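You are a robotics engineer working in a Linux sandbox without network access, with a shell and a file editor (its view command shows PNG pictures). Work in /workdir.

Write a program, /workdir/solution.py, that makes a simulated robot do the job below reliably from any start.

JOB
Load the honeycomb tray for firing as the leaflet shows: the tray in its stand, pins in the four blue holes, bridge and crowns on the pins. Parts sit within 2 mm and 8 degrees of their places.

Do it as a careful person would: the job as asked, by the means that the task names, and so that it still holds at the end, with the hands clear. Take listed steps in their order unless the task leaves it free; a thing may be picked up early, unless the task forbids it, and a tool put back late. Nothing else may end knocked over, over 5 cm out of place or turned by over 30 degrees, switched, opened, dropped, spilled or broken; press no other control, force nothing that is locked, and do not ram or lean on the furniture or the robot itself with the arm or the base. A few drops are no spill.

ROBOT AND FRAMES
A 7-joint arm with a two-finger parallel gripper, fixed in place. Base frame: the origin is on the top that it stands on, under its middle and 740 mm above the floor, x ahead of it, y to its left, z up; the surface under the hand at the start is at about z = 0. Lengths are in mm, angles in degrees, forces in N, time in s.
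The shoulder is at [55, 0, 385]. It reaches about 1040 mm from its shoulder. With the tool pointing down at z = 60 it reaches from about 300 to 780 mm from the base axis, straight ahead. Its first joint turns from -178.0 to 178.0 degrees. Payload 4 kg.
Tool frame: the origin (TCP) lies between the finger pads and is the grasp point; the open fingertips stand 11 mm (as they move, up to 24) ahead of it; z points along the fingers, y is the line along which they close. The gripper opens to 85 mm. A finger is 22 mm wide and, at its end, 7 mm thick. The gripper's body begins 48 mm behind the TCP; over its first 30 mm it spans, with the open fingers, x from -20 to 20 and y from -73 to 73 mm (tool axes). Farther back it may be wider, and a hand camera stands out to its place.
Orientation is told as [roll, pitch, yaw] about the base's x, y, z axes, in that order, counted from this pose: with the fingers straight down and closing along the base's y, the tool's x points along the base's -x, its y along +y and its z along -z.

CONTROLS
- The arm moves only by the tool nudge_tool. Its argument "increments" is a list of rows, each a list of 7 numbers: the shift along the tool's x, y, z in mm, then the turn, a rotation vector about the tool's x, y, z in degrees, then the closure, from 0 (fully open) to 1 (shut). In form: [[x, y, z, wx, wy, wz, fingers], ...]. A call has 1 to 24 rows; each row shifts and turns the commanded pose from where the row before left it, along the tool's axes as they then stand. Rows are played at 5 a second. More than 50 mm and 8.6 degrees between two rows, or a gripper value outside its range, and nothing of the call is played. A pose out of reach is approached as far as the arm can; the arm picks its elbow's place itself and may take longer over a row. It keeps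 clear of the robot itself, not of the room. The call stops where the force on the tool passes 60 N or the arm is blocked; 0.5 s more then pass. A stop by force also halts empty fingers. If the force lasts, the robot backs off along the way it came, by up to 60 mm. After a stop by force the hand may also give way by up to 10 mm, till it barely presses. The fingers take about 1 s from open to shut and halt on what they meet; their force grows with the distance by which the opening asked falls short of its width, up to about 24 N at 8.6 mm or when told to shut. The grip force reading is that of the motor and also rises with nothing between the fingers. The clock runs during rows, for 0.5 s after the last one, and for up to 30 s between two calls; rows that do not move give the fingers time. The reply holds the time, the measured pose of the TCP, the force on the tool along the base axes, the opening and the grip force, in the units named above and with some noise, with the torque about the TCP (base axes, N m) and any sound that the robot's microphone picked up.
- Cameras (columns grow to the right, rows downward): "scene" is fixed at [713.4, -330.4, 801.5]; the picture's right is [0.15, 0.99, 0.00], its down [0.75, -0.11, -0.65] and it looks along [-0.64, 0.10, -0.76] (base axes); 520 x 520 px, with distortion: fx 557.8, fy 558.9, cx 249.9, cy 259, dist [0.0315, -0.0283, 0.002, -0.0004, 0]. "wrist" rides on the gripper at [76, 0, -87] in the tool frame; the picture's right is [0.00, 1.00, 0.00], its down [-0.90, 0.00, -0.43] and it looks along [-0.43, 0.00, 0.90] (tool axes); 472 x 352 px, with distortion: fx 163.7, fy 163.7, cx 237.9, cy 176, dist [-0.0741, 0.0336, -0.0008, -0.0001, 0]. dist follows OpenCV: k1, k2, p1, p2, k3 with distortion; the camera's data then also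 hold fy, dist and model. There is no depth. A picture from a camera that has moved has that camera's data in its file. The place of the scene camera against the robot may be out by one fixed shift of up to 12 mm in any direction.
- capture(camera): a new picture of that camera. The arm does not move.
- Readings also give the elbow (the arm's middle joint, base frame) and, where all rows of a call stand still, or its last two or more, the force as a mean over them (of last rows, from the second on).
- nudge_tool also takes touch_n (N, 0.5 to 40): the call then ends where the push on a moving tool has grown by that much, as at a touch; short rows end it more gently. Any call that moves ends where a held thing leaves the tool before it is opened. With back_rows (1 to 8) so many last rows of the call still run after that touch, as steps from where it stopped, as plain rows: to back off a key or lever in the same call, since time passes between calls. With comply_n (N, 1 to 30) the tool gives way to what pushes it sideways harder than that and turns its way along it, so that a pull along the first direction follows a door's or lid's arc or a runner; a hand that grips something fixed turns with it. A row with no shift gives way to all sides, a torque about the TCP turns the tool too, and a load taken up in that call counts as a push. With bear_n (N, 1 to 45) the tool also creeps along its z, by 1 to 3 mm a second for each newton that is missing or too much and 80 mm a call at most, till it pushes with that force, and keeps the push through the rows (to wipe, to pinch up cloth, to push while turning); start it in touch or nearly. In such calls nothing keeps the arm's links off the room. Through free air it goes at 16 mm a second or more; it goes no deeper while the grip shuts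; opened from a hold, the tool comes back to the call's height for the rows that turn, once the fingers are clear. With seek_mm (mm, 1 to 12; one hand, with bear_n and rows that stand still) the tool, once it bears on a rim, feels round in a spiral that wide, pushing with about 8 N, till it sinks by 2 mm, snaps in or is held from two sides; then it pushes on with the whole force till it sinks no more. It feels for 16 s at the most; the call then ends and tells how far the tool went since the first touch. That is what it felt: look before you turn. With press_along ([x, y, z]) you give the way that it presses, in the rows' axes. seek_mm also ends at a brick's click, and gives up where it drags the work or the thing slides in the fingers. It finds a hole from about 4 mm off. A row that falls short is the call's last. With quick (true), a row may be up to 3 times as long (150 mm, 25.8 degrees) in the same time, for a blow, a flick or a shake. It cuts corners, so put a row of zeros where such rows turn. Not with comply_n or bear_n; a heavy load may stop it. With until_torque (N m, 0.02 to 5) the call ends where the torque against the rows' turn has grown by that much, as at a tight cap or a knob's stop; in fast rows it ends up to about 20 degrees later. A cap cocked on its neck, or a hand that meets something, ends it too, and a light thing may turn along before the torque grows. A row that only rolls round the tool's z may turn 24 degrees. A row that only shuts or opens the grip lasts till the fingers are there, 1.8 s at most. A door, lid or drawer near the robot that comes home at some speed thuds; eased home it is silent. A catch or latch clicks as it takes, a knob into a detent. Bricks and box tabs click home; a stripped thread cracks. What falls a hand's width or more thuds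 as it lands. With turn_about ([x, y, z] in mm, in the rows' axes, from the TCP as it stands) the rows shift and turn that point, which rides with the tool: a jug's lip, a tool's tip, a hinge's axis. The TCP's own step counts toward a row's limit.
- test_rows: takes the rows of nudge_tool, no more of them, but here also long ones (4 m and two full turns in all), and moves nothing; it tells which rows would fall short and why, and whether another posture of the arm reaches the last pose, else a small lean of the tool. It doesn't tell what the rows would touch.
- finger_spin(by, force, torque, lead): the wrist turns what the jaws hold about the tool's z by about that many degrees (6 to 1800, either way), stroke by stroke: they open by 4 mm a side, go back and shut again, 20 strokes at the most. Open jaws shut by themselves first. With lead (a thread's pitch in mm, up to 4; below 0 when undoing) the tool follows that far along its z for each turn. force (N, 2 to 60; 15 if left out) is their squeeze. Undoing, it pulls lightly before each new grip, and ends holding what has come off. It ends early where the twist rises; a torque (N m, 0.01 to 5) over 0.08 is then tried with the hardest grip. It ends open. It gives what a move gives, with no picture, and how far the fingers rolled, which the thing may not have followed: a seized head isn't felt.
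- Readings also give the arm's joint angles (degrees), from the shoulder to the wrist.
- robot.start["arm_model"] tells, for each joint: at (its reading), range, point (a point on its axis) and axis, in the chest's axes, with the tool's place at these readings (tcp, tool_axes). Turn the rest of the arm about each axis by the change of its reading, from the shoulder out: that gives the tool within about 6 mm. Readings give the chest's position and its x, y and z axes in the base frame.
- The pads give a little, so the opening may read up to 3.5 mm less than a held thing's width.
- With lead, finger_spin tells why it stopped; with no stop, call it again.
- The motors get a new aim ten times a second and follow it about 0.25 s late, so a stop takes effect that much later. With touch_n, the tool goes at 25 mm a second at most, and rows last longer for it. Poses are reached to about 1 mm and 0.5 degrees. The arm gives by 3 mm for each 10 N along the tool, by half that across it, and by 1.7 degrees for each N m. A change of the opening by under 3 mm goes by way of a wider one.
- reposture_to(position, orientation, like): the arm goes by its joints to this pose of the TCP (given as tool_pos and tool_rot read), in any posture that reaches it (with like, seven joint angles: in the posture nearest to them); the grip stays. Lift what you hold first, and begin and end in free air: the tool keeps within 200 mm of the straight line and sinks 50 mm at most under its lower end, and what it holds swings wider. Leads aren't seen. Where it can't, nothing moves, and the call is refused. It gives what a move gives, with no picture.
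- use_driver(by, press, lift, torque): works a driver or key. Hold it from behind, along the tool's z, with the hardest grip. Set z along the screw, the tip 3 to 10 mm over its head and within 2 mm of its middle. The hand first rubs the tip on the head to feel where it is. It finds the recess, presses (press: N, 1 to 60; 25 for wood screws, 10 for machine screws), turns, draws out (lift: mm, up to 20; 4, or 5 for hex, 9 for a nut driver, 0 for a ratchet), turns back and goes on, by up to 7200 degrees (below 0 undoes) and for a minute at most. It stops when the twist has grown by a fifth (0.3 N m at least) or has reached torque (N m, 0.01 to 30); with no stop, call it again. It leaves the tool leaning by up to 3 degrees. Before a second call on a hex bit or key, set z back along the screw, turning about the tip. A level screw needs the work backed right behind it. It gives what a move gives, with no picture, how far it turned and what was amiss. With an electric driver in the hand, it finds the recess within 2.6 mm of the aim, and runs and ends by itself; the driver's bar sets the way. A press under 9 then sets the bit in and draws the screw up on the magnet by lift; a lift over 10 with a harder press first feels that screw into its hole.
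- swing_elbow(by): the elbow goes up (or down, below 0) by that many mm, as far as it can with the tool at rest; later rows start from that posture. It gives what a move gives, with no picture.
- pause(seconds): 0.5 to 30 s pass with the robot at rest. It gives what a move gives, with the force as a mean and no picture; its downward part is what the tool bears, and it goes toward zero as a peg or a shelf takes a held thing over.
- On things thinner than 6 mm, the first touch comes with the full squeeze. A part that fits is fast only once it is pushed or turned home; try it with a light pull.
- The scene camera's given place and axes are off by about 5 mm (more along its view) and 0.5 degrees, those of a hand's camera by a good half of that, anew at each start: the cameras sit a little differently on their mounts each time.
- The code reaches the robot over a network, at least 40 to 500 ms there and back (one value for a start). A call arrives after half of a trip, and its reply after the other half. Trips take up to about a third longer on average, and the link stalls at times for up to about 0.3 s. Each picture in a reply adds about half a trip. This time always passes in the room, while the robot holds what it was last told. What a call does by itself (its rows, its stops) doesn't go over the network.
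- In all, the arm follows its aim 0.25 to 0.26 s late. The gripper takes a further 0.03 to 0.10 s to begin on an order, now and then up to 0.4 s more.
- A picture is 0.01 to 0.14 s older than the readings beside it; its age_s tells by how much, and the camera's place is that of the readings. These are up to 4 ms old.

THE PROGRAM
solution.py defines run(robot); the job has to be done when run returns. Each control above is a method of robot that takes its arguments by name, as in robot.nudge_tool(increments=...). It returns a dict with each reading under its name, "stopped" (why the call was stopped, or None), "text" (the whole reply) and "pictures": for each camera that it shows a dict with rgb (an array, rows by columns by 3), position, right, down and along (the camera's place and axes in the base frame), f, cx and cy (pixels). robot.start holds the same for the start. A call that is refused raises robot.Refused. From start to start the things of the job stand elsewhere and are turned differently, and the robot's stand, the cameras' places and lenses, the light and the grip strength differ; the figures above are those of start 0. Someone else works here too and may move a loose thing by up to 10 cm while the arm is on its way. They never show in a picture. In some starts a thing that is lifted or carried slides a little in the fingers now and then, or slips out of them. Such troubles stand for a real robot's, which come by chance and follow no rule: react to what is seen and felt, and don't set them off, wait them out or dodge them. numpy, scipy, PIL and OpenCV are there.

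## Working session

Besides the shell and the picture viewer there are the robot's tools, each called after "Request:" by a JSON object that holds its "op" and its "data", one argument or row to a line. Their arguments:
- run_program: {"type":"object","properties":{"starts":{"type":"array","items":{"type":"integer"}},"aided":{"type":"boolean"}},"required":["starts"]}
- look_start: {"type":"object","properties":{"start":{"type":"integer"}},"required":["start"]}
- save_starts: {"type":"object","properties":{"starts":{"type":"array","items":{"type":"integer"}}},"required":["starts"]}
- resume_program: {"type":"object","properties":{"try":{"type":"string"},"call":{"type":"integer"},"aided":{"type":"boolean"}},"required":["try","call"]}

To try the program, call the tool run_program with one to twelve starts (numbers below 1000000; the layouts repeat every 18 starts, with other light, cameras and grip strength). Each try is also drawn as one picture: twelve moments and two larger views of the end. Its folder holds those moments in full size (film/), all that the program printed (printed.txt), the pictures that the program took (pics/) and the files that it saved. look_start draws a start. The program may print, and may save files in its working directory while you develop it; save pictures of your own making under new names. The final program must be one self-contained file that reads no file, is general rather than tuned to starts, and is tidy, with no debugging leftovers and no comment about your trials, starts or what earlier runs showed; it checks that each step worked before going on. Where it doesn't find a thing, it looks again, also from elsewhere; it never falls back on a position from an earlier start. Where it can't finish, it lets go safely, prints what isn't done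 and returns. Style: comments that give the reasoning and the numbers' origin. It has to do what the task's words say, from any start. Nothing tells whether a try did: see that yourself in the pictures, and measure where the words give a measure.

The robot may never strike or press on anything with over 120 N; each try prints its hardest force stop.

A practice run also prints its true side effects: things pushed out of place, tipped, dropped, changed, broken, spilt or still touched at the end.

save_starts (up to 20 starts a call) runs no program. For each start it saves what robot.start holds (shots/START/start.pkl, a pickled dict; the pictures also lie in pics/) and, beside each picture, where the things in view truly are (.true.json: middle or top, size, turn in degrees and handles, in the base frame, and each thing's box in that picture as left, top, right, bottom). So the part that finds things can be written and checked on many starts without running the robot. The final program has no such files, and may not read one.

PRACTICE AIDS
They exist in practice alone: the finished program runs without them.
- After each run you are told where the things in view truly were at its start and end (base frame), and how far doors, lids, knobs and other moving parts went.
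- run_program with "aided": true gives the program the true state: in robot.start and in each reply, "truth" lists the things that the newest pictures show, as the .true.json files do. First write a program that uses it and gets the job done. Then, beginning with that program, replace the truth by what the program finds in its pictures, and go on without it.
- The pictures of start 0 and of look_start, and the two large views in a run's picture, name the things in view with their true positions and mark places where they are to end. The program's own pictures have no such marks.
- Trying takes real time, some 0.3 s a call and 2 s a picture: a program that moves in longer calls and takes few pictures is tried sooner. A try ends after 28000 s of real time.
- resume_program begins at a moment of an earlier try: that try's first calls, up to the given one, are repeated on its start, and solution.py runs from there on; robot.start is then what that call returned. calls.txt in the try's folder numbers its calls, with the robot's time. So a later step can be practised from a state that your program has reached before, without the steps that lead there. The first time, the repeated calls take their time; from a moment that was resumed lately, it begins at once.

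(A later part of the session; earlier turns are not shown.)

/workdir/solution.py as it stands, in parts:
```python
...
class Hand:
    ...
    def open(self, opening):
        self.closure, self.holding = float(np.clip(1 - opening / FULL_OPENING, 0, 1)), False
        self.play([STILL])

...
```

```bash
cd /workdir && sed -n 900,1402p solution.py
```

```text
        looked for in the board's middle first and then along it."""
        for along in (0, -60, 60, -120, 120):
            guess, found = Frame.level([*self.board.outer([along, 0, 0])[:2], POCKET_MID], self.board.yaw), []
            for change in (0, 90, -60):
                pocket = fit_pocket(self.look(guess.pos, CLOSE, self.board.yaw + change), guess)
                if pocket is None and not found and change:
                    break
                for other in found if pocket else []:
                    if np.linalg.norm(pocket.pos - other.pos) < 2 and abs(wrap(pocket.yaw - other.yaw)) < 2:
                        middle = (pocket.pos + other.pos)[:2] / 2
                        return Frame.level([*middle, POCKET_FLOOR + TRAY_THICK],
                                           other.yaw + wrap(pocket.yaw - other.yaw) / 2)
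                if pocket:
                    guess, found = pocket, found + [pocket]
        raise Trouble("the stand's pocket was not found")

    def find_holders(self):
        """Scans the board, on both sides of the stand, for the small parts in their holders, and
        scans it again from other places if any is lacking."""
        for along in (110, -105, -165, 80, 130, -75, -135):
            over = self.board.outer([along, 0, 0])
            view = self.look(over, CLOSE, self.board.yaw)
            teeth, tops = (Frame.level([*over[:2], z], self.board.yaw) for z in (TOOTH_RIM + TOOTH_HIGH / 2, PIN_TOP))
            found = [(kind, part) for kind in (BRIDGE, CROWN) for part in find_on_board(view, teeth, (70, 65), kind)]
            found += [(PIN, Frame.level(top)) for top in find_pin_tops(view, tops, (50, 65))]
            for kind, part in found:
                taken = [other.pos for parts in self.holders.values() for other in parts]
                if (all(np.linalg.norm((part.pos - other)[:2]) > 15 for other in taken)
                        and np.linalg.norm((part.pos - self.seat.pos)[:2]) > STAND_RADIUS + 10
                        and np.all(abs(self.board.inner(part.pos)[:2]) < np.subtract(BOARD_HALF, 8))):
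                    self.holders[kind].append(part)
            if all(len(parts) >= sum(k is kind for k, _ in LOADS) for kind, parts in self.holders.items()):
                break

    # ------------------------------------------------------------ the tray

    def tray_grasp(self, failed):
        """The tool's pose in the tray's frame: of four sides and a few leans, the one that keeps
        farthest from limits, pins and the stand, both where the tray lies and at its seat. A side
        that has failed at this place loses 8 mm of its claim, and that very grasp 3 mm more."""
        fingers = np.array([[x, y, 0] for x in (-FINGER_HALF, 0, FINGER_HALF) for y in (-41, -33, 33, 41)])

        def grasp(quarter, lean):
            # The fingers' lowest corner stays 3 mm above the tray's underside.
            axes, depth = tool_axes(quarter, lean), TRAY_THICK - 3 - FINGER_HALF * abs(np.sin(np.radians(lean)))
            return Frame(-UP * depth - axes @ fingertip(2 * TRAY_HALF), axes)

        def worth(choice):
            here, there = (frame.times(grasp(*choice)) for frame in (self.tray, self.seat))
            least = min(self.margin(here.pos, here.axes), self.margin(there.pos, there.axes),
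                        self.gap(here.outer(fingers), self.tray.pos[2] - TRAY_THICK))
            penalty = sum(8 * (other[0] == choice[0]) + 3 * (other == choice) for other in failed)
            return min(least, 10) - 0.3 * abs(choice[1]) - abs(self.hand.twist(there.pos, there.axes)) / 100 - penalty

        choice = max(itertools.product((0, 90, 180, 270), range(-32, 25, 8)), key=worth)
        self.tray_grasps.append((self.tray.pos, choice))
        return grasp(*choice)

    def carry_tray(self, goal):
        """To the goal, by the shortest way that does not lead over pins or porcelain."""
        fragile = np.array([part.pos[:2] for parts in self.holders.values() for part in parts]).reshape(-1, 2)
        start = self.hand.pos

        def cost(via):
            total = 0.0
            for a, b in ((start, via), (via, goal.pos)):
                gaps = np.linalg.norm(np.linspace(a, b, 20)[:, None, :2] - fragile, axis=2).min(1, initial=48)
                total += np.linalg.norm(b - a) * (1 + (48 - gaps).mean() / 4)
            return total

        vias = [np.array([*p[:2], goal.pos[2]]) for p in self.board.outer(grid((260, 160), 20)).reshape(-1, 3)]
        tilt = split_axes(goal.axes)[1]
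        twist = (self.hand.twist(start, self.hand.axes) + self.hand.twist(goal.pos, goal.axes)) / 2
        for via in sorted(vias + [(start + goal.pos) / 2], key=cost)[:40]:
            way = [(via, turn(tilt) @ tool_axes(self.hand.easy_yaw(via) + twist)), (goal.pos, goal.axes)]
            if self.is_clear(way):
                return self.hand.move(*way, step=20.0)
        self.travel(goal.pos, goal.axes)

    def is_in_pocket(self):
        """Only in the pocket does the tray lie level at this height, and its cut corners let it in
        only one way round. On the pocket's wall it would be 5 mm higher, or tilted by 5 degrees."""
        off, tilt = self.tray.pos[2] - POCKET_FLOOR - TRAY_THICK, np.linalg.norm(tilt_to(self.tray.axes[:, 2]))
        return abs(off) < 2 and tilt < 2.5

    def move_tray(self):
        """Takes the tray, which has just been sighted, and lowers it into the pocket."""
        failed = [choice for place, choice in self.tray_grasps if np.linalg.norm(place - self.tray.pos) < 4]
        hand, grasp = self.hand, self.tray_grasp(failed)
        goal = self.tray.times(grasp)
        hand.open(2 * TRAY_HALF + 12)
        self.travel(goal.pos, goal.axes)
        # Someone may have moved it meanwhile: look from over it, and again with the fingers round it.
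        if not self.sight(self.view(), self.tray, 70.0) or len(self.groups[-1]) == 1:
            raise Retry("the tray is no longer where it was")
        goal = self.tray.times(grasp)
        hand.settle(np.zeros(3), goal.pos, goal.axes, 1.0)
        if not hand.lower(goal.pos[2] + 14, 4.0) and hand.pos[2] < goal.pos[2] + 17:
            hand.lower(goal.pos[2])
        if hand.pos[2] > goal.pos[2] + 3:
            raise Retry("the fingers did not get down round the tray")
        # A steeply leant camera may not resolve the holes; at a second try the grip's width has to do.
        between = sight_tray(self.view(), self.tray, 45.0)
        tray = between.tray if between else self.tray
        if not (between or failed) or np.linalg.norm(tray.pos - self.tray.pos) > 4:
            raise Retry("the tray is not seen between the fingers")
        hand.take(2 * TRAY_HALF, 16)
        in_hand = self.tool.inverse().times(tray)

        # Carried with its underside 12 mm above the pins; it may slide, so it is measured on arrival.
        goal = self.seat.moved(UP * (PIN_TOP + 12 - POCKET_FLOOR)).times(in_hand.inverse())
        try:
            hand.lift(goal.pos[2])
            self.carry_tray(goal)
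        finally:
            self.tray = self.tool.times(in_hand)        # if it slips out, the search begins here
        held = sight_tray(self.view(), self.tray, 45.0)
        if held:
            in_hand = self.tool.inverse().times(held.tray)
        goal, underside = self.seat.times(in_hand.inverse()), in_hand.outer(-UP * TRAY_THICK)
        hand.settle(underside, self.seat.pos, goal.axes, 1.0)
        hand.lower(goal.pos[2] + 8, 4.0)
        # The pocket is 5 mm deep with 0.7 mm of play. The fingertips meet its wall with the tray
        # 3 mm in, and it sinks the rest when they open.
        for miss in ((0, 0), (0.7, 0), (-0.7, 0), (0, 0.7), (0, -0.7)):
            hand.rise(goal.pos[2] + 8)
            hand.settle(underside, self.seat.outer([*miss, 0]), goal.axes, 0.4)
            hand.lower(goal.pos[2] - 4)
            if hand.pos[2] < goal.pos[2] + 3.6:
                break
        hand.open(2 * TRAY_HALF + 12)
        self.tray = self.tool.times(in_hand)

    def load_tray(self):
        self.find_tray()
        if not self.is_in_pocket():
            # A tray that lies on the stand hides the pocket; then the last sight of it has to do.
            if not (self.seat and self.tray.pos[2] > BOARD_TOP + TRAY_THICK + 3
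                    and np.linalg.norm((self.tray.pos - self.seat.pos)[:2]) < STAND_RADIUS + TRAY_HALF):
                self.seat = self.find_seat()
            if not any(self.holders.values()):
                self.find_holders()
            self.move_tray()
            self.find_tray()
            if not self.is_in_pocket():
                raise Retry("the tray does not sit in the pocket")
        self.tray = self.seat = Frame.level(self.tray.pos, self.tray.yaw)
        self.before = {along: self.look_at_strip(along) for along in STRIPS}
        self.seated = True

    # ------------------------------------------------------------ handling small parts

    def reach(self, tip, aim, axes, early):
        """Brings this point of the fingertips down to the aim, or until they touch no more than
        'early' above it."""
        hand, goal = self.hand, aim - axes @ tip
        self.travel(goal, axes)
        if hand.lower(goal[2] + 26, 5.0):
            raise Retry("the hand met something above the part")
        hand.settle(tip, aim, axes, 0.7)
        if hand.lower(goal[2], 2.0):
            if hand.pos[2] > goal[2] + early:
                raise Retry("the fingers met something on their way to the part")
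            hand.shift(UP, 1.0)

    def pick(self, point, aim, axes, width, squeeze, offset=0.0, slack=1.2, early=2.5):
        """Grips with the fingertips, at this offset from their middle, at the aim, and lifts. Gives
        the part's point in the tool's frame, where the fingers have centred it between them."""
        hand = self.hand
        hand.open(width + 8)
        self.reach(fingertip(width, offset), aim, axes, early)
        hand.take(width, squeeze, slack)
        in_hand = self.tool.inner(point)
        hand.lift(CARRY)
        return in_hand * [1, 0, 1]

    def put(self, in_hand, target, axes, depth):
        """Lowers the held point through the target, where it enters, by about 'depth', and lets go.
        Stopped at the entry, it has missed by a hair or has slid down in the fingers. The first
        touch often nudges the loose pin or tray into line; if not, feeling round finds the way."""
        hand = self.hand
        goal = target - axes @ in_hand
        self.travel(goal, axes)
        hand.settle(in_hand, target, axes, 0.8)
        if hand.lower(goal[2] + 3, 3.0):
            hand.rise(hand.pos[2] + 3)
        hand.settle(in_hand, target, axes, 0.45)
        for _ in range(2):
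            hand.lower(goal[2] - depth - 3)
            if hand.pos[2] < goal[2] - depth + 2:
                break
        else:
            hand.play([STILL] * 3, bear_n=4, seek_mm=2.5, press_along=[float(v) for v in hand.axes.T @ -UP])
        hand.open(hand.width + 7)

    def lay(self, in_hand, point, axes):
        """Sets the held part down on the board, with its point over this one."""
        hand = self.hand
        goal = point - axes @ in_hand
        self.travel(goal, axes)
        if not hand.lower(goal[2] + 12, 5.0):
            hand.lower(goal[2] - 12)
        hand.shift(UP, 1.0)
        hand.open(hand.width + 8)

    def let_go(self):
        """Sets down whatever the fingers hold, opens them and rises clear."""
        hand = self.hand
        if hand.holding:
            with contextlib.suppress(Retry):
                hand.lower(0.0, 3.0)
        hand.open(hand.width + 8)
        hand.rise(CARRY)

    # ------------------------------------------------------------ parts that have fallen

    def look_at_strip(self, along):
        """Always with the same opening, so that the fingers' shadows stay the same."""
        self.hand.rise(CARRY)
        self.hand.open(20.0)
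        return self.look(self.seat.pos + along * heading(self.board.yaw), CLOSE + 10, self.board.yaw)

    def floor_at(self, point):
        """The height to which the fingers may go down round a part at this place. Near the board's
        edge that is the table's; touch then finds the board."""
        posts = [tooth.pos for tooth in self.holders[CROWN] + self.holders[BRIDGE]]
        if abs(self.tray.inner(point)[:2]).max() < POCKET_HALF + 2:
            return self.tray.pos[2]
        if np.linalg.norm((point - self.seat.pos)[:2]) < STAND_RADIUS:
            return POCKET_FLOOR
        if any(np.linalg.norm((point - post)[:2]) < 5 for post in posts):
            return POST_FLOOR
        return BOARD_TOP if np.all(abs(self.board.inner(point)[:2]) < np.subtract(BOARD_HALF, 6)) else 0.0

    def find_fallen(self):
        """The greatest novelty on the board and the table round it, or None. A fallen part amounts
        to about 20 or more, noise to 10 or less. Each earlier try at the same place halves its claim."""
        found = []
        for along, before in self.before.items():
            view = self.look_at_strip(along)
            eye = view.camera.pos
            middle = self.seat.pos + along * heading(self.board.yaw)
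            plane = Frame.level([*middle[:2], BOARD_TOP + 4], self.board.yaw)
            for amount, part in find_new(before, view, plane, (76.0, 230.0)):
                # Along its line of sight, it lies on the first thing that the line meets.
                for floor in (self.tray.pos[2], POCKET_FLOOR, BOARD_TOP, 0.0):
                    pos = eye + (part.pos - eye) * (eye[2] - floor - 4) / (eye[2] - plane.pos[2])
                    if self.floor_at(pos) >= floor:
                        break
                on_leaflet = self.leaflet and self.leaflet.inner(pos)[1] > -5
                if amount > 8 and abs(plane.inner(pos)[0]) < 58 and not on_leaflet:
                    found.append((amount / 2 ** self.tries_at(pos), Frame(pos, part.axes)))
        return max(found, key=lambda pair: pair[0], default=(0, None))[1]

    def tries_at(self, point):
        return sum(np.linalg.norm((point - other)[:2]) < 4 for other in self.handled)

    def clear_spot(self):
        """The place on the board with the most room for a hand that lies nearly flat, its fingers
        along the frame's x. Lying flat, the hand turns only half as far before the last joint stops."""
        def room(spot):
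            poses = [(spot.outer([-30, 0, height]), tool_axes(spot.yaw + 180, lean))
                     for height in (15, CARRY) for lean in (0, -50, -FLAT)]
            under = spot.outer([[back, 0, 0] for back in range(-240, 1, 30)])
            return min(self.gap(under, BOARD_TOP), 90 - abs(self.hand.twist(*poses[0])),
                       *(self.margin(*pose) for pose in poses))

        points = self.board.outer(grid(np.subtract(BOARD_HALF, 25), 25.0)).reshape(-1, 3)
        return max((Frame.level(point, self.board.yaw + 180 + yaw) for point in points for yaw in range(-90, 91, 15)),
                   key=room)

    def sweep(self, part, kind):
        """With shut fingers, pushes a part about 25 mm from a place too tight for a grasp: along the lane
        that has room for the fingers and leads it farthest into the open."""
        hand, floor, push = self.hand, self.floor_at(part.pos), 30.0
        body = part.outer(np.outer(np.linspace(-0.5, 0.5, 7), [kind.length - kind.width, 0, 0]))

        def plan(way, turned, side):
            lane = Frame.level([*part.pos[:2], floor + 1], self.board.yaw + way).moved([0, side, 0])
            deep, wide = (FINGER_THICK, FINGER_HALF) if turned % 180 else (FINGER_HALF, FINGER_THICK)
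            x, y, _ = lane.inner(body).T
            start = lane.moved([x[abs(y) < wide + kind.width / 2].min() - kind.width / 2 - 2 - deep, 0, 0])
            axes = tool_axes(lane.yaw + turned)
            room = min(self.gap(start.outer(grid((deep + push / 2, wide), 1.0) + [push / 2, 0, 0]), floor),
                       self.margin(start.pos + UP * 24, axes), 2)
            gain = min(self.gap(body + push * heading(lane.yaw), floor), 20)
            return room + 0.1 * gain - 0.05 * abs(side), start, axes

        worth, start, axes = max((plan(*choice) for choice in itertools.product(
            range(0, 360, 30), (0, 90, 180, 270), range(-8, 9, 2))), key=lambda option: option[0])
        hand.open(0.0)
        self.reach(fingertip(0.0), start.pos, axes, 3.0)
        hand.shift(push * heading(start.yaw), 2.0, touch_n=4)

    def bring(self, part, kind, spot, swing):
        """Takes a part from where it lies, by the grasp with the most room round the fingers, and
        lays it on the spot, turned by 'swing'."""
        floor = self.floor_at(part.pos)
        point = np.array([*part.pos[:2], floor])

        def span(angle):
            return kind.width if angle % 180 == 0 and kind is not CROWN else kind.length

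        def room(angle, offset, lean):
            axes, side = tool_axes(part.yaw + angle, lean), span(angle) / 2 + 4
            fingers = np.array([[x - offset, y, 0] for x in np.linspace(-FINGER_HALF, FINGER_HALF, 5)
                                for y in (-side - FINGER_THICK, -side, side, side + FINGER_THICK)])
            return min(self.gap(point + fingers @ axes.T, floor), self.margin(point + UP * 24, axes),
                       self.margin(spot.pos + UP * 24, turn(UP * swing) @ axes), 4)

        # A leaning hand, needed close to the robot, reaches the floor with one corner only.
        holds = [(0, 0), (-4, 0), (4, 0), (-8, 0), (8, 0), (8, 8), (8, 16), (8, 24)]
        grasps = [(angle, *hold) for angle in range(0, 360, 30 if kind is CROWN else 90) for hold in holds]
        angle, offset, lean = max(grasps, key=lambda g: room(*g) - 0.1 * abs(g[1]) - 0.05 * g[2] - 0.1 * span(g[0]))
        # Where a grasp has no room or has failed, sweeping and grasping are tried in turn.
        tight = (room(angle, offset, lean) < 0) != self.tries_at(point) % 2 and floor != POST_FLOOR
        self.handled.append(point)
        if tight and np.linalg.norm((point - spot.pos)[:2]) > 25:
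            self.sweep(part, kind)
            raise Retry(f"the fingers had no room round a fallen {kind.name}")
        axes, width = tool_axes(part.yaw + angle, lean), span(angle)
        in_hand = self.pick(point, point - UP * 1.5, axes, width, width, offset, slack=width - 2, early=18.0)
        self.lay(in_hand, spot.pos, turn(UP * swing) @ axes)

    def pick_flat(self, end, way, back, width):
        """Grips a part that lies on the board with its lower end at this point, pointing this way.
        The hand comes from behind, nearly flat, and only a corner of the fingers reaches the
        board, 'back' from that end. Raising the hand then stands the part up."""
        hand = self.hand
        corner = np.array([*(end - back * heading(way))[:2], BOARD_TOP - 2])
        above, upright, flat = corner + UP * (CARRY + 30), tool_axes(way + 180), tool_axes(way + 180, -FLAT)
        # At a lean of about 20 degrees the wrist is straight, and may flip. It does not if the
        # hand leans through that in the arm's own plane.
        leant_in = turn(35 * heading(hand.easy_yaw(above) + 90)) @ upright
        self.travel(above, upright)
        try:
            hand.move((above, leant_in), (above, flat))
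            return self.pick(end, corner, flat, width, 9, -FINGER_HALF, slack=2.0, early=4.5)
        except Retry:
            self.let_go()
            raise
        finally:
            hand.move((above, leant_in), (above, upright))

    def recover(self, kind, part):
        """Brings a fallen part to the clear spot and turns it there until it can be loaded: a tooth
        upright, a pin with its foot pointing along the spot's x. Gives its frame."""
        spot = self.clear_spot()
        if np.linalg.norm((part.pos - spot.pos)[:2]) > 12:
            self.bring(part, kind, spot, 0.0)
        # A tooth on its cusps takes two quarter turns, each perhaps after a swing; allow twice that.
        for _ in range(9):
            view = self.look(spot.pos, CLOSE - 45, spot.yaw + 180)
            parts = find_on_board(view, spot.moved(UP * min(kind.width, TOOTH_HIGH) / 2), 36.0, kind)
            if not parts:
                raise Retry(f"the {kind.name} is not on the spot where it was laid")
            part = min(parts, key=lambda part: np.linalg.norm(part.pos - spot.pos))
            way = pin_way(view, part) if kind is PIN else tooth_way(view, part, kind, spot.yaw)
            if way is None:
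                return part
            swing = wrap(spot.yaw - way)
            if abs(swing) > 15 or np.linalg.norm(part.pos - spot.pos) > 12:
                self.bring(part, kind, spot, swing)
            elif kind is PIN:
                return Frame.level(part.pos, way)
            else:
                # Gripped 1.5 mm from its rim, the tooth is held by its upright walls. At a lean of
                # 8 degrees the fingers' other corner is then only 2 mm below the rim.
                width = kind.length if kind is BRIDGE else TOOTH_HIGH
                in_hand = self.pick_flat(part.pos + TOOTH_HIGH / 2 * heading(way), way, 1.5, width)
                self.lay(in_hand, spot.pos, tool_axes(way + 180, 8))
        raise Retry(f"the {kind.name} could not be stood up")

    # ------------------------------------------------------------ pins and teeth

    def inspect(self):
        """Looks at the tray from above and notes what it still lacks. Unless the picture shows one
        more step done, a second one from another side may add to it."""
        filled, expected = np.zeros(len(BLUE_HOLES)), len(self.missing) - 1
        view = first = self.look_at_strip(0)
        sighting = Sighting(view, self.tray)
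        if not sighting.good:
            self.seated = False
            raise Retry("the tray is no longer where it was")
        self.tray = Frame.level([*sighting.tray.pos[:2], self.tray.pos[2]], sighting.tray.yaw)
        for again in (True, False):
            filled = np.maximum(filled, [2 if has_tooth(view, self.tray, hole) else has_pin(view, self.tray, hole)
                                         for hole in BLUE_HOLES])
            missing = [(kind, holes) for kind, holes in LOADS if filled[holes].min() < (1 if kind is PIN else 2)]
            if len(missing) <= expected or not filled.any():
                break
            if again:
                view = self.look(self.tray.pos, CLOSE + 10, self.board.yaw - 60)
        if len(missing) <= expected:
            self.before[0] = first
        self.missing = missing

    def fetch(self, kind):
        """The next part of this kind, seen anew from straight above, and whether it is in its holder.
        Parts are taken in the holders' order, so one that is neither there nor loaded has fallen.
        A tooth that has been handled may have turned on its post, and counts as fallen too."""
        holders = self.holders[kind]
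        number = sum(k is kind for k, _ in LOADS) - sum(k is kind for k, _ in self.missing)
        teeth = []
        if number < len(holders):
            holder = holders[number]
            view, plane = self.look(holder.pos, CLOSE, self.board.yaw), Frame.level(holder.pos)
            if kind is PIN:
                seen = [Frame.level(top) for top in find_pin_tops(view, plane, 12.0)]
            else:
                seen = teeth = find_on_board(view, plane, 26.0, kind)
            for part in seen:
                if np.linalg.norm(part.pos - holder.pos) < 2.5 and (kind is PIN or not self.tries_at(part.pos)):
                    self.handled.append(part.pos)
                    return part if kind is BRIDGE else Frame.level(part.pos, self.board.yaw), True
        fallen = teeth[0] if teeth else self.find_fallen()
        if fallen:
            return self.recover(kind, fallen), False
        del holders[number:number + 1]
        self.find_holders()
        raise Retry(f"a {kind.name} was not found")

    def load_pin(self, hole):
        pin, in_holder = self.fetch(PIN)
        target, yaw = self.tray.outer(hole), self.easy(self.tray)
        if in_holder:
            # Fingertips 2 mm above the shoulder: on the pin's straight part, clear of socket and tray.
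            axes = tool_axes(yaw)
            foot = self.pick(pin.pos - UP * PIN.length, pin.pos - UP * (PIN_STANDS - 2), axes, PIN.width, 9)
            return self.put(foot, target, axes, PIN_FOOT)
        # The outline's middle lies 0.7 mm toward the thicker end. Held 12 mm from the foot, the pin
        # is 4.5 mm in its hole when the fingers' other corner meets the tray, and sinks the rest.
        foot = self.pick_flat(pin.outer([PIN.length / 2 + 0.7, 0, 0]), pin.yaw, 12.0, PIN.width)
        fingers = np.array([[x, y, 0] for x in range(-6, 25, 5) for y in (-13, -6, 6, 13)])
        choices = [tool_axes(yaw + change, 90 - FLAT) for change in (0, 45, -45, 90, -90)]
        axes = max(choices, key=lambda axes: min(self.margin(target + UP * 35, axes), 4,
                                                 self.gap(target + fingers @ axes.T, target[2])))
        self.put(foot, target, axes, 4.5)

    def load_tooth(self, kind, holes):
        """Across the row a tooth is wider than its post, so it is gripped that way. Only the lower
        half of a tooth has upright walls: the fingertips go 3 mm below them, or down to the board."""
        tooth, in_holder = self.fetch(kind)
        rim = np.array([*tooth.pos[:2], TOOTH_RIM if in_holder else BOARD_TOP])
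        width, slack, skew, row = CROWN.length, 1.2, 0.0, self.tray
        if kind is CROWN and in_holder:
            # On its flats, for on its points it can swivel.
            skew = CROWN_FLATS
        elif kind is CROWN:
            # A fallen crown's outline gives its yaw only to 20 degrees, but closing on its narrow
            # sides, which are 3 degrees askew, turns it to within 5.
            width, slack, skew, row = CROWN.width, 0.6, 3.0, self.tray.moved(rotation=UP * 90)
        yaw = self.easy(tooth) - skew
        # Close to the robot the arm cannot fold enough for an upright hand, so it leans as little as needed.
        lean = next((lean for lean in range(0, 20, 2) if self.margin(rim + UP * 20, tool_axes(yaw, lean)) > -5), 20)
        in_hand = self.pick(rim, rim - UP * 3, tool_axes(yaw, lean), width, 6, slack=slack,
                            early=2.5 if in_holder else 5.0)
        target = self.tray.outer(holes.mean(0) + UP * PIN_STANDS)
        self.put(in_hand, target, tool_axes(self.easy(row) - skew, lean), TOOTH_SINKS)

    # ------------------------------------------------------------ the whole

    def step(self):
        """Does the first thing that is still to do; True if the tray is seen to be complete."""
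        if not self.board:
            self.find_board()
        if not self.seated:
            self.load_tray()
        self.inspect()
        if not self.missing:
            return True
        kind, holes = self.missing[0]
        if kind is PIN:
            self.load_pin(BLUE_HOLES[holes[0]])
        else:
            self.load_tooth(kind, BLUE_HOLES[holes])
        return False

    def run(self):
        """Steps on until all is done, or until so many steps in a row have brought no progress."""
        fewest, tries, reason = len(LOADS) + 1, 0, "a part does not stay in its place"
        while tries < TRIES:
            try:
                if self.step():
                    return
            except Retry as error:
                reason = error
                self.let_go()
            left = len(self.missing) + (not self.seated)
            tries, fewest = (0, left) if left < fewest else (tries + 1, fewest)
        raise Trouble(reason)


def run(robot):
    job = Job(robot)
    try:
        job.run()
    except (Trouble, robot.Refused) as error:
        left = ([] if job.seated else ["tray"]) + [kind.name for kind, _ in job.missing]
        print(f"Stopped: {error}. Not in place: {', '.join(left)}.")
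    with contextlib.suppress(Retry, robot.Refused):
        job.let_go()
        job.hand.rise(2 * CARRY)
```

Request:
{"op": "run_program", "data": {
  "starts": [100,101,102,103,104,105,106,107,108,109,110,111]
}}

```text
start 100: the program ran to its end; ended at 346 s after 205 calls; force stops 0; side effects: none; picture: runs/032_start100/film.png
truly, at the start (base frame, mm): honeycomb tray middle [325.0, -257.0, 7.0], turned -12.0 degrees; firing pin middle [226.0, -452.0, 20.0], turned -45.0 degrees; unglazed crown middle [57.0, -283.0, 19.0], turned 135.0 degrees; unglazed crown middle [29.0, -254.0, 19.0], turned 135.0 degrees; porcelain bridge middle [85.0, -226.0, 19.0], turned 135.0 degrees; leaflet middle [-58.0, -527.0, 133.0], turned 134.0 degrees; steel tray stand middle [145.0, -322.0, 16.0], turned 135.0 degrees; firing board middle [145.0, -322.0, 10.0], turned 135.0 degrees; folded teal shirt middle [470.0, -652.0, 29.0], turned 136.0 degrees; folded teal shirt middle [467.0, -659.0, 9.0], turned 134.0 degrees
truly, at the end (base frame, mm): honeycomb tray middle [145.0, -322.0, 29.0], turned 135.0 degrees; unglazed crown middle [145.0, -300.0, 51.0], turned 135.0 degrees; unglazed crown middle [167.0, -321.0, 51.0], turned 135.0 degrees; porcelain bridge middle [135.0, -332.0, 51.0], turned 137.0 degrees; steel tray stand middle [145.0, -322.0, 16.0], turned 135.0 degrees; firing board middle [145.0, -322.0, 10.0], turned 135.0 degrees; leaflet middle [-58.0, -527.0, 133.0], turned 134.0 degrees

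start 101: the program ran to its end; ended at 335 s after 205 calls; force stops 0; side effects: none; picture: runs/032_start101/film.png
truly, at the start (base frame, mm): honeycomb tray middle [182.0, -480.0, 11.0], turned 63.0 degrees; firing pin middle [226.0, -452.0, 20.0], turned -45.0 degrees; firing pin middle [204.0, -430.0, 20.0], turned -45.0 degrees; firing pin middle [181.0, -407.0, 20.0], turned -45.0 degrees; firing pin middle [249.0, -475.0, 20.0], turned -45.0 degrees; unglazed crown middle [57.0, -283.0, 19.0], turned 135.0 degrees; unglazed crown middle [29.0, -254.0, 19.0], turned 135.0 degrees; porcelain bridge middle [85.0, -226.0, 19.0], turned 135.0 degrees; leaflet middle [-90.0, -453.0, 133.0], turned 128.0 degrees; steel tray stand middle [145.0, -322.0, 16.0], turned 135.0 degrees; firing board middle [145.0, -322.0, 10.0], turned 135.0 degrees
truly, at the end (base frame, mm): honeycomb tray middle [145.0, -322.0, 29.0], turned 135.0 degrees; unglazed crown middle [145.0, -301.0, 51.0], turned 135.0 degrees; unglazed crown middle [167.0, -322.0, 51.0], turned 135.0 degrees; porcelain bridge middle [134.0, -333.0, 51.0], turned 135.0 degrees; steel tray stand middle [145.0, -322.0, 16.0], turned 135.0 degrees; firing board middle [145.0, -322.0, 10.0], turned 135.0 degrees; leaflet middle [-90.0, -453.0, 133.0], turned 128.0 degrees

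start 102: the program ran to its end; ended at 332 s after 215 calls; force stops 0; side effects: none; picture: runs/032_start102/film.png
truly, at the start (base frame, mm): honeycomb tray middle [315.0, -470.0, 10.0], turned 30.0 degrees; firing pin middle [226.0, -452.0, 20.0], turned -45.0 degrees; firing pin middle [204.0, -430.0, 20.0], turned -45.0 degrees; firing pin middle [181.0, -407.0, 20.0], turned -45.0 degrees; firing pin middle [249.0, -475.0, 20.0], turned -45.0 degrees; unglazed crown middle [57.0, -283.0, 19.0], turned 135.0 degrees; unglazed crown middle [29.0, -254.0, 19.0], turned 135.0 degrees; porcelain bridge middle [85.0, -226.0, 19.0], turned 135.0 degrees
truly, at the end (base frame, mm): honeycomb tray middle [145.0, -322.0, 29.0], turned 135.0 degrees; firing pin middle [146.0, -301.0, 40.0], turned -45.0 degrees; firing pin middle [141.0, -339.0, 40.0], turned -43.0 degrees; firing pin middle [128.0, -326.0, 40.0], turned -43.0 degrees; unglazed crown middle [146.0, -301.0, 51.0], turned 135.0 degrees; unglazed crown middle [167.0, -322.0, 51.0], turned 134.0 degrees; porcelain bridge middle [134.0, -333.0, 51.0], turned 136.0 degrees; steel tray stand middle [145.0, -322.0, 16.0], turned 135.0 degrees; firing board middle [145.0, -322.0, 10.0], turned 135.0 degrees; leaflet middle [-115.0, -450.0, 133.0], turned 144.0 degrees

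start 103: the program ran to its end; ended at 386 s after 219 calls; force stops 0; side effects: none; picture: runs/032_start103/film.png
truly, at the start (base frame, mm): honeycomb tray middle [314.0, -361.0, 11.0], turned -176.0 degrees; firing pin middle [226.0, -452.0, 20.0], turned -45.0 degrees; firing pin middle [204.0, -430.0, 20.0], turned -45.0 degrees; firing pin middle [181.0, -407.0, 20.0], turned -45.0 degrees; firing pin middle [249.0, -475.0, 20.0], turned -45.0 degrees; unglazed crown middle [57.0, -283.0, 19.0], turned 135.0 degrees; unglazed crown middle [29.0, -254.0, 19.0], turned 135.0 degrees; porcelain bridge middle [85.0, -226.0, 19.0], turned 135.0 degrees
truly, at the end (base frame, mm): honeycomb tray middle [146.0, -322.0, 29.0], turned 135.0 degrees; unglazed crown middle [167.0, -322.0, 51.0], turned 135.0 degrees; unglazed crown middle [146.0, -300.0, 51.0], turned 135.0 degrees; porcelain bridge middle [135.0, -333.0, 51.0], turned 136.0 degrees; steel tray stand middle [145.0, -322.0, 16.0], turned 135.0 degrees; firing board middle [145.0, -322.0, 10.0], turned 135.0 degrees; leaflet middle [-86.0, -459.0, 133.0], turned 128.0 degrees

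start 104: the program ran to its end; ended at 319 s after 215 calls; force stops 0; side effects: none; picture: runs/032_start104/film.png
truly, at the start (base frame, mm): honeycomb tray middle [322.0, -314.0, 7.0], turned 106.0 degrees; unglazed crown middle [57.0, -283.0, 19.0], turned 135.0 degrees; unglazed crown middle [29.0, -254.0, 19.0], turned 135.0 degrees; porcelain bridge middle [85.0, -226.0, 19.0], turned 135.0 degrees
truly, at the end (base frame, mm): honeycomb tray middle [146.0, -322.0, 29.0], turned 135.0 degrees; unglazed crown middle [146.0, -300.0, 51.0], turned 135.0 degrees; unglazed crown middle [168.0, -322.0, 51.0], turned 135.0 degrees; porcelain bridge middle [135.0, -333.0, 51.0], turned 136.0 degrees; steel tray stand middle [145.0, -322.0, 16.0], turned 135.0 degrees; firing board middle [145.0, -322.0, 10.0], turned 135.0 degrees; leaflet middle [-20.0, -547.0, 133.0], turned 135.0 degrees

start 105: the program ran to its end; ended at 380 s after 226 calls; force stops 0; side effects: none; picture: runs/032_start105/film.png
truly, at the start (base frame, mm): honeycomb tray middle [147.0, -450.0, 11.0], turned -134.0 degrees; firing pin middle [226.0, -452.0, 20.0], turned -45.0 degrees; firing pin middle [204.0, -430.0, 20.0], turned -45.0 degrees; firing pin middle [181.0, -407.0, 20.0], turned -45.0 degrees; firing pin middle [249.0, -475.0, 20.0], turned -45.0 degrees; unglazed crown middle [57.0, -283.0, 19.0], turned 135.0 degrees; unglazed crown middle [29.0, -254.0, 19.0], turned 135.0 degrees; porcelain bridge middle [85.0, -226.0, 19.0], turned 135.0 degrees; leaflet middle [2.0, -530.0, 133.0], turned 134.0 degrees; steel tray stand middle [145.0, -322.0, 16.0], turned 135.0 degrees; firing board middle [145.0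, -322.0, 10.0], turned 135.0 degrees
truly, at the end (base frame, mm): honeycomb tray middle [145.0, -322.0, 29.0], turned 135.0 degrees; unglazed crown middle [145.0, -301.0, 51.0], turned 132.0 degrees; unglazed crown middle [167.0, -322.0, 51.0], turned 135.0 degrees; porcelain bridge middle [134.0, -333.0, 51.0], turned 137.0 degrees; steel tray stand middle [145.0, -322.0, 16.0], turned 135.0 degrees; firing board middle [145.0, -322.0, 10.0], turned 135.0 degrees; leaflet middle [2.0, -530.0, 133.0], turned 134.0 degrees

start 106: the program ran to its end; ended at 309 s after 199 calls; force stops 0; side effects: none; picture: runs/032_start106/film.png
truly, at the start (base frame, mm): honeycomb tray middle [314.0, -420.0, 13.0], turned -74.0 degrees; firing pin middle [226.0, -452.0, 20.0], turned -45.0 degrees; firing pin middle [204.0, -430.0, 20.0], turned -45.0 degrees; firing pin middle [181.0, -407.0, 20.0], turned -45.0 degrees; firing pin middle [249.0, -475.0, 20.0], turned -45.0 degrees; unglazed crown middle [57.0, -283.0, 19.0], turned 135.0 degrees; unglazed crown middle [29.0, -254.0, 19.0], turned 135.0 degrees; porcelain bridge middle [85.0, -226.0, 19.0], turned 135.0 degrees; leaflet middle [-50.0, -523.0, 133.0], turned 141.0 degrees; steel tray stand middle [145.0, -322.0, 16.0], turned 135.0 degrees; firing board middle [145.0, -322.0, 10.0], turned 135.0 degrees
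truly, at the end (base frame, mm): honeycomb tray middle [145.0, -322.0, 29.0], turned 135.0 degrees; firing pin middle [145.0, -301.0, 40.0], turned -45.0 degrees; firing pin middle [141.0, -339.0, 40.0], turned -45.0 degrees; unglazed crown middle [146.0, -301.0, 51.0], turned 134.0 degrees; unglazed crown middle [167.0, -322.0, 51.0], turned 134.0 degrees; porcelain bridge middle [135.0, -333.0, 51.0], turned 136.0 degrees; steel tray stand middle [145.0, -322.0, 16.0], turned 135.0 degrees; firing board middle [145.0, -322.0, 10.0], turned 135.0 degrees; leaflet middle [-50.0, -523.0, 133.0], turned 141.0 degrees

start 107: the program ran to its end; ended at 334 s after 216 calls; force stops 0; side effects: none; picture: runs/032_start107/film.png
truly, at the start (base frame, mm): honeycomb tray middle [327.0, -456.0, 10.0], turned -51.0 degrees; firing pin middle [226.0, -452.0, 20.0], turned -45.0 degrees; firing pin middle [204.0, -430.0, 20.0], turned -45.0 degrees; firing pin middle [181.0, -407.0, 20.0], turned -45.0 degrees; firing pin middle [249.0, -475.0, 20.0], turned -45.0 degrees; unglazed crown middle [57.0, -283.0, 19.0], turned 135.0 degrees; unglazed crown middle [29.0, -254.0, 19.0], turned 135.0 degrees; porcelain bridge middle [85.0, -226.0, 19.0], turned 135.0 degrees; steel tray stand middle [145.0, -322.0, 16.0], turned 135.0 degrees; firing board middle [145.0, -322.0, 10.0], turned 135.0 degrees; folded teal shirt middle [470.0, -652.0, 29.0], turned 136.0 degrees; folded teal shirt middle [467.0, -659.0, 9.0], turned 134.0 degrees; leaflet middle [-49.0, -489.0, 133.0], turned 127.0 degrees
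truly, at the end (base frame, mm): honeycomb tray middle [145.0, -322.0, 29.0], turned 135.0 degrees; firing pin middle [141.0, -339.0, 40.0], turned -45.0 degrees; firing pin middle [166.0, -322.0, 40.0], turned -45.0 degrees; unglazed crown middle [146.0, -301.0, 51.0], turned 134.0 degrees; unglazed crown middle [167.0, -322.0, 51.0], turned 135.0 degrees; porcelain bridge middle [135.0, -333.0, 51.0], turned 137.0 degrees; steel tray stand middle [145.0, -322.0, 16.0], turned 135.0 degrees; firing board middle [145.0, -322.0, 10.0], turned 135.0 degrees; leaflet middle [-49.0, -489.0, 133.0], turned 127.0 degrees

start 108: the program ran to its end; ended at 359 s after 213 calls; force stops 0; side effects: none; picture: runs/032_start108/film.png
truly, at the start (base frame, mm): honeycomb tray middle [226.0, -206.0, 7.0], turned -5.0 degrees; firing pin middle [226.0, -453.0, 20.0], turned -45.0 degrees; firing pin middle [204.0, -430.0, 20.0], turned -45.0 degrees; firing pin middle [181.0, -407.0, 20.0], turned -45.0 degrees; firing pin middle [249.0, -475.0, 20.0], turned -45.0 degrees; unglazed crown middle [57.0, -283.0, 19.0], turned 135.0 degrees; unglazed crown middle [28.0, -254.0, 19.0], turned 135.0 degrees; porcelain bridge middle [85.0, -226.0, 19.0], turned 135.0 degrees; leaflet middle [-29.0, -507.0, 133.0], turned 133.0 degrees; steel tray stand middle [145.0, -322.0, 16.0], turned 135.0 degrees; firing board middle [145.0, -322.0, 10.0], turned 135.0 degrees
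truly, at the end (base frame, mm): honeycomb tray middle [145.0, -321.0, 29.0], turned 135.0 degrees; unglazed crown middle [146.0, -300.0, 51.0], turned 135.0 degrees; unglazed crown middle [167.0, -321.0, 51.0], turned 135.0 degrees; porcelain bridge middle [135.0, -332.0, 51.0], turned 137.0 degrees; steel tray stand middle [145.0, -322.0, 16.0], turned 135.0 degrees; firing board middle [145.0, -322.0, 10.0], turned 135.0 degrees; leaflet middle [-29.0, -507.0, 133.0], turned 133.0 degrees

start 109: the program ran to its end; ended at 350 s after 205 calls; force stops 0; side effects: none; picture: runs/032_start109/film.png
truly, at the start (base frame, mm): honeycomb tray middle [358.0, -341.0, 7.0], turned -13.0 degrees; firing pin middle [226.0, -452.0, 20.0], turned -45.0 degrees; firing pin middle [204.0, -430.0, 20.0], turned -45.0 degrees; firing pin middle [181.0, -407.0, 20.0], turned -45.0 degrees; firing pin middle [249.0, -475.0, 20.0], turned -45.0 degrees; unglazed crown middle [57.0, -283.0, 19.0], turned 135.0 degrees; unglazed crown middle [29.0, -254.0, 19.0], turned 135.0 degrees; porcelain bridge middle [85.0, -226.0, 19.0], turned 135.0 degrees; steel tray stand middle [145.0, -322.0, 16.0], turned 135.0 degrees; firing board middle [145.0, -322.0, 10.0], turned 135.0 degrees; folded teal shirt middle [470.0, -652.0, 29.0], turned 136.0 degrees; folded teal shirt middle [467.0, -659.0, 9.0], turned 134.0 degrees
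truly, at the end (base frame, mm): honeycomb tray middle [145.0, -322.0, 29.0], turned 135.0 degrees; firing pin middle [141.0, -339.0, 40.0], turned -45.0 degrees; firing pin middle [128.0, -326.0, 40.0], turned -45.0 degrees; firing pin middle [146.0, -300.0, 40.0], turned -45.0 degrees; firing pin middle [167.0, -322.0, 40.0], turned -45.0 degrees; unglazed crown middle [146.0, -300.0, 51.0], turned 134.0 degrees; unglazed crown middle [167.0, -322.0, 51.0], turned 135.0 degrees; porcelain bridge middle [135.0, -332.0, 51.0], turned 136.0 degrees; steel tray stand middle [145.0, -322.0, 16.0], turned 135.0 degrees; firing board middle [145.0, -322.0, 10.0], turned 135.0 degrees; leaflet middle [-138.0, -420.0, 133.0], turned 141.0 degrees

start 110: the program ran to its end; ended at 350 s after 209 calls; force stops 0; side effects: none; picture: runs/032_start110/film.png
truly, at the start (base frame, mm): honeycomb tray middle [212.0, -525.0, 10.0], turned 37.0 degrees; firing pin middle [226.0, -452.0, 20.0], turned -45.0 degrees; firing pin middle [204.0, -430.0, 20.0], turned -45.0 degrees; firing pin middle [181.0, -407.0, 20.0], turned -45.0 degrees; firing pin middle [249.0, -475.0, 20.0], turned -45.0 degrees; unglazed crown middle [57.0, -283.0, 19.0], turned 135.0 degrees; unglazed crown middle [29.0, -254.0, 19.0], turned 135.0 degrees; porcelain bridge middle [85.0, -226.0, 19.0], turned 135.0 degrees; steel tray stand middle [145.0, -322.0, 16.0], turned 135.0 degrees; firing board middle [145.0, -322.0, 10.0], turned 135.0 degrees; folded teal shirt middle [470.0, -652.0, 29.0], turned 136.0 degrees; folded teal shirt middle [467.0, -659.0, 9.0], turned 134.0 degrees; leaflet middle [-74.0, -487.0, 133.0], turned 135.0 degrees
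truly, at the end (base frame, mm): honeycomb tray middle [145.0, -322.0, 29.0], turned 135.0 degrees; unglazed crown middle [146.0, -300.0, 51.0], turned 133.0 degrees; unglazed crown middle [167.0, -322.0, 51.0], turned 134.0 degrees; porcelain bridge middle [134.0, -332.0, 51.0], turned 136.0 degrees; steel tray stand middle [145.0, -322.0, 16.0], turned 135.0 degrees; firing board middle [145.0, -322.0, 10.0], turned 135.0 degrees; leaflet middle [-74.0, -487.0, 133.0], turned 135.0 degrees

start 111: the program ran to its end; ended at 352 s after 217 calls; force stops 0; side effects: none; picture: runs/032_start111/film.png
truly, at the start (base frame, mm): honeycomb tray middle [315.0, -431.0, 13.0], turned -8.0 degrees; firing pin middle [226.0, -452.0, 20.0], turned -45.0 degrees; firing pin middle [204.0, -430.0, 20.0], turned -45.0 degrees; firing pin middle [181.0, -407.0, 20.0], turned -45.0 degrees; firing pin middle [249.0, -475.0, 20.0], turned -45.0 degrees; unglazed crown middle [57.0, -283.0, 19.0], turned 135.0 degrees; unglazed crown middle [29.0, -254.0, 19.0], turned 135.0 degrees; porcelain bridge middle [85.0, -226.0, 19.0], turned 135.0 degrees; steel tray stand middle [145.0, -322.0, 16.0], turned 135.0 degrees; firing board middle [145.0, -322.0, 10.0], turned 135.0 degrees; leaflet middle [-117.0, -452.0, 133.0], turned 127.0 degrees
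truly, at the end (base frame, mm): honeycomb tray middle [145.0, -322.0, 29.0], turned 135.0 degrees; firing pin middle [145.0, -301.0, 40.0], turned -45.0 degrees; firing pin middle [141.0, -339.0, 40.0], turned -45.0 degrees; firing pin middle [166.0, -322.0, 40.0], turned -45.0 degrees; unglazed crown middle [145.0, -301.0, 51.0], turned 135.0 degrees; unglazed crown middle [167.0, -322.0, 51.0], turned 134.0 degrees; porcelain bridge middle [134.0, -333.0, 51.0], turned 136.0 degrees; steel tray stand middle [145.0, -322.0, 16.0], turned 135.0 degrees; firing board middle [145.0, -322.0, 10.0], turned 135.0 degrees; leaflet middle [-117.0, -452.0, 133.0], turned 127.0 degrees
```

View /workdir/runs/032_start103/film.png

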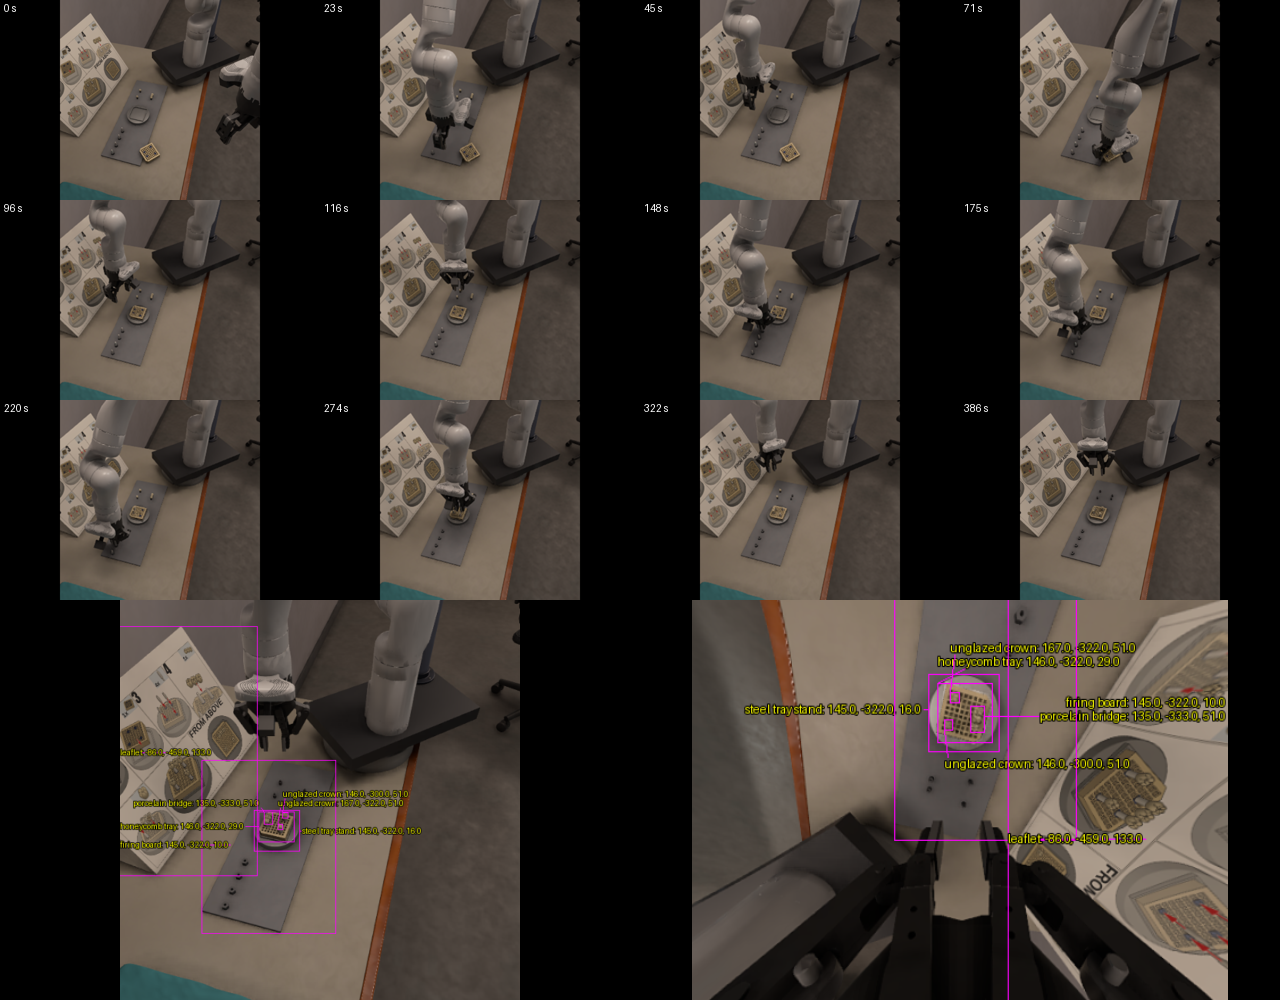

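```bash
cd /workdir && for d in runs/032_*; do echo "$d: $(cat $d/printed.txt | head -3)"; done; ls runs/032_start103 runs/032_start103/film; grep -il "left the tool" runs/032_*/calls.txt; head -5 runs/032_start103/calls.txt
```

```text
runs/032_start100: 
runs/032_start101: 
runs/032_start102: 
runs/032_start103: 
runs/032_start104: 
runs/032_start105: 
runs/032_start106: 
runs/032_start107: 
runs/032_start108: 
runs/032_start109: 
runs/032_start110: 
runs/032_start111: 
runs/032_start103:
calls.txt
film
film.png
pics
printed.txt
solution.py

runs/032_start103/film:
00_0s.png
01_23s.png
02_45s.png
03_71s.png
04_96s.png
05_116s.png
06_148s.png
07_175s.png
08_220s.png
09_274s.png
10_322s.png
11_386s.png
1 1.1 s nudge_tool
2 1.4 s capture
3 7.5 s nudge_tool
4 7.8 s capture
5 11.4 s nudge_tool
```

```bash
cd /workdir && cp -r dev dev_bak5 && grep -n "def let_go" -A 12 dev/p3.py && grep -n "def run" -A 18 dev/p3.py; awk 'length > 120 {print FILENAME": "FNR": "length}' solution.py; python3 -m pyflakes solution.py 2>&1 | head; python3 - <<'E'
import ast,re
src=open('/workdir/solution.py').read()
t=ast.parse(src)
names=set()
for n in ast.walk(t):
    if isinstance(n,(ast.FunctionDef,ast.ClassDef)): names.add(n.name)
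for n in t.body:
    if isinstance(n,ast.Assign):
        for x in ast.walk(n.targets[0]):
            if isinstance(x,ast.Name): names.add(x.id)
print([n for n in names if len(re.findall(r'\b'+n+r'\b',src))<2])
# unused locals
for f in ast.walk(t):
    if isinstance(f,ast.FunctionDef):
        st={x.id for x in ast.walk(f) if isinstance(x,ast.Name) and isinstance(x.ctx,ast.Store)}
        ld={x.id for x in ast.walk(f) if isinstance(x,ast.Name) and isinstance(x.ctx,ast.Load)}
        args={a.arg for a in f.args.args}
        u=(st|args)-ld-{'_','self','cls'}
        if u: print(f.name,u)
E
```

```text
416:    def let_go(self):
417-        """Sets down whatever the fingers hold, opens them and rises clear."""
418-        hand = self.hand
419-        if hand.holding:
420-            with contextlib.suppress(Retry):
421-                hand.lower(0.0, 3.0)
422-        hand.open(hand.width + 8)
423-        hand.rise(CARRY)
424-
425-    # ------------------------------------------------------------ parts that have fallen
426-
427-    def look_at_strip(self, along):
428-        """Always with the same opening, so that the fingers' shadows stay the same."""
697:    def run(self):
698-        """Steps on until all is done, or until so many steps in a row have brought no progress."""
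699-        fewest, tries, reason = len(LOADS) + 1, 0, "a part does not stay in its place"
700-        while tries < TRIES:
701-            try:
702-                if self.step():
703-                    return
704-            except Retry as error:
705-                say("RETRY", error, self.hand.pos, BF.inner(self.hand.pos))  #DBG
706-                print("retry:", error)  #DBG
707-                reason = error
708-                self.let_go()
709-            left = len(self.missing) + (not self.seated)
710-            tries, fewest = (0, left) if left < fewest else (tries + 1, fewest)
711-        raise Trouble(reason)
712-
713-
714:def run(robot):
715-    robot = Spy(robot)  #DBG
716-    job = Job(robot)
717-    try:
718-        job.run()
719-    except (Trouble, robot.Refused) as error:
720-        left = ([] if job.seated else ["tray"]) + [kind.name for kind, _ in job.missing]
721-        print(f"Stopped: {error}. Not in place: {', '.join(left)}.")
722-    except Exception as e:  #DBG
723-        import traceback; say(traceback.format_exc()); print("EXC", repr(e))  #DBG
724-    with contextlib.suppress(Retry, robot.Refused):
725-        job.let_go()
726-        job.hand.rise(2 * CARRY)
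727-    pickle.dump(LOG, open("log.pkl", "wb")); pickle.dump(CALLS, open("calls.pkl", "wb"))  #DBG
python3.13: No module named pyflakes
['TRAY_CUT']
sweep {'worth'}
```

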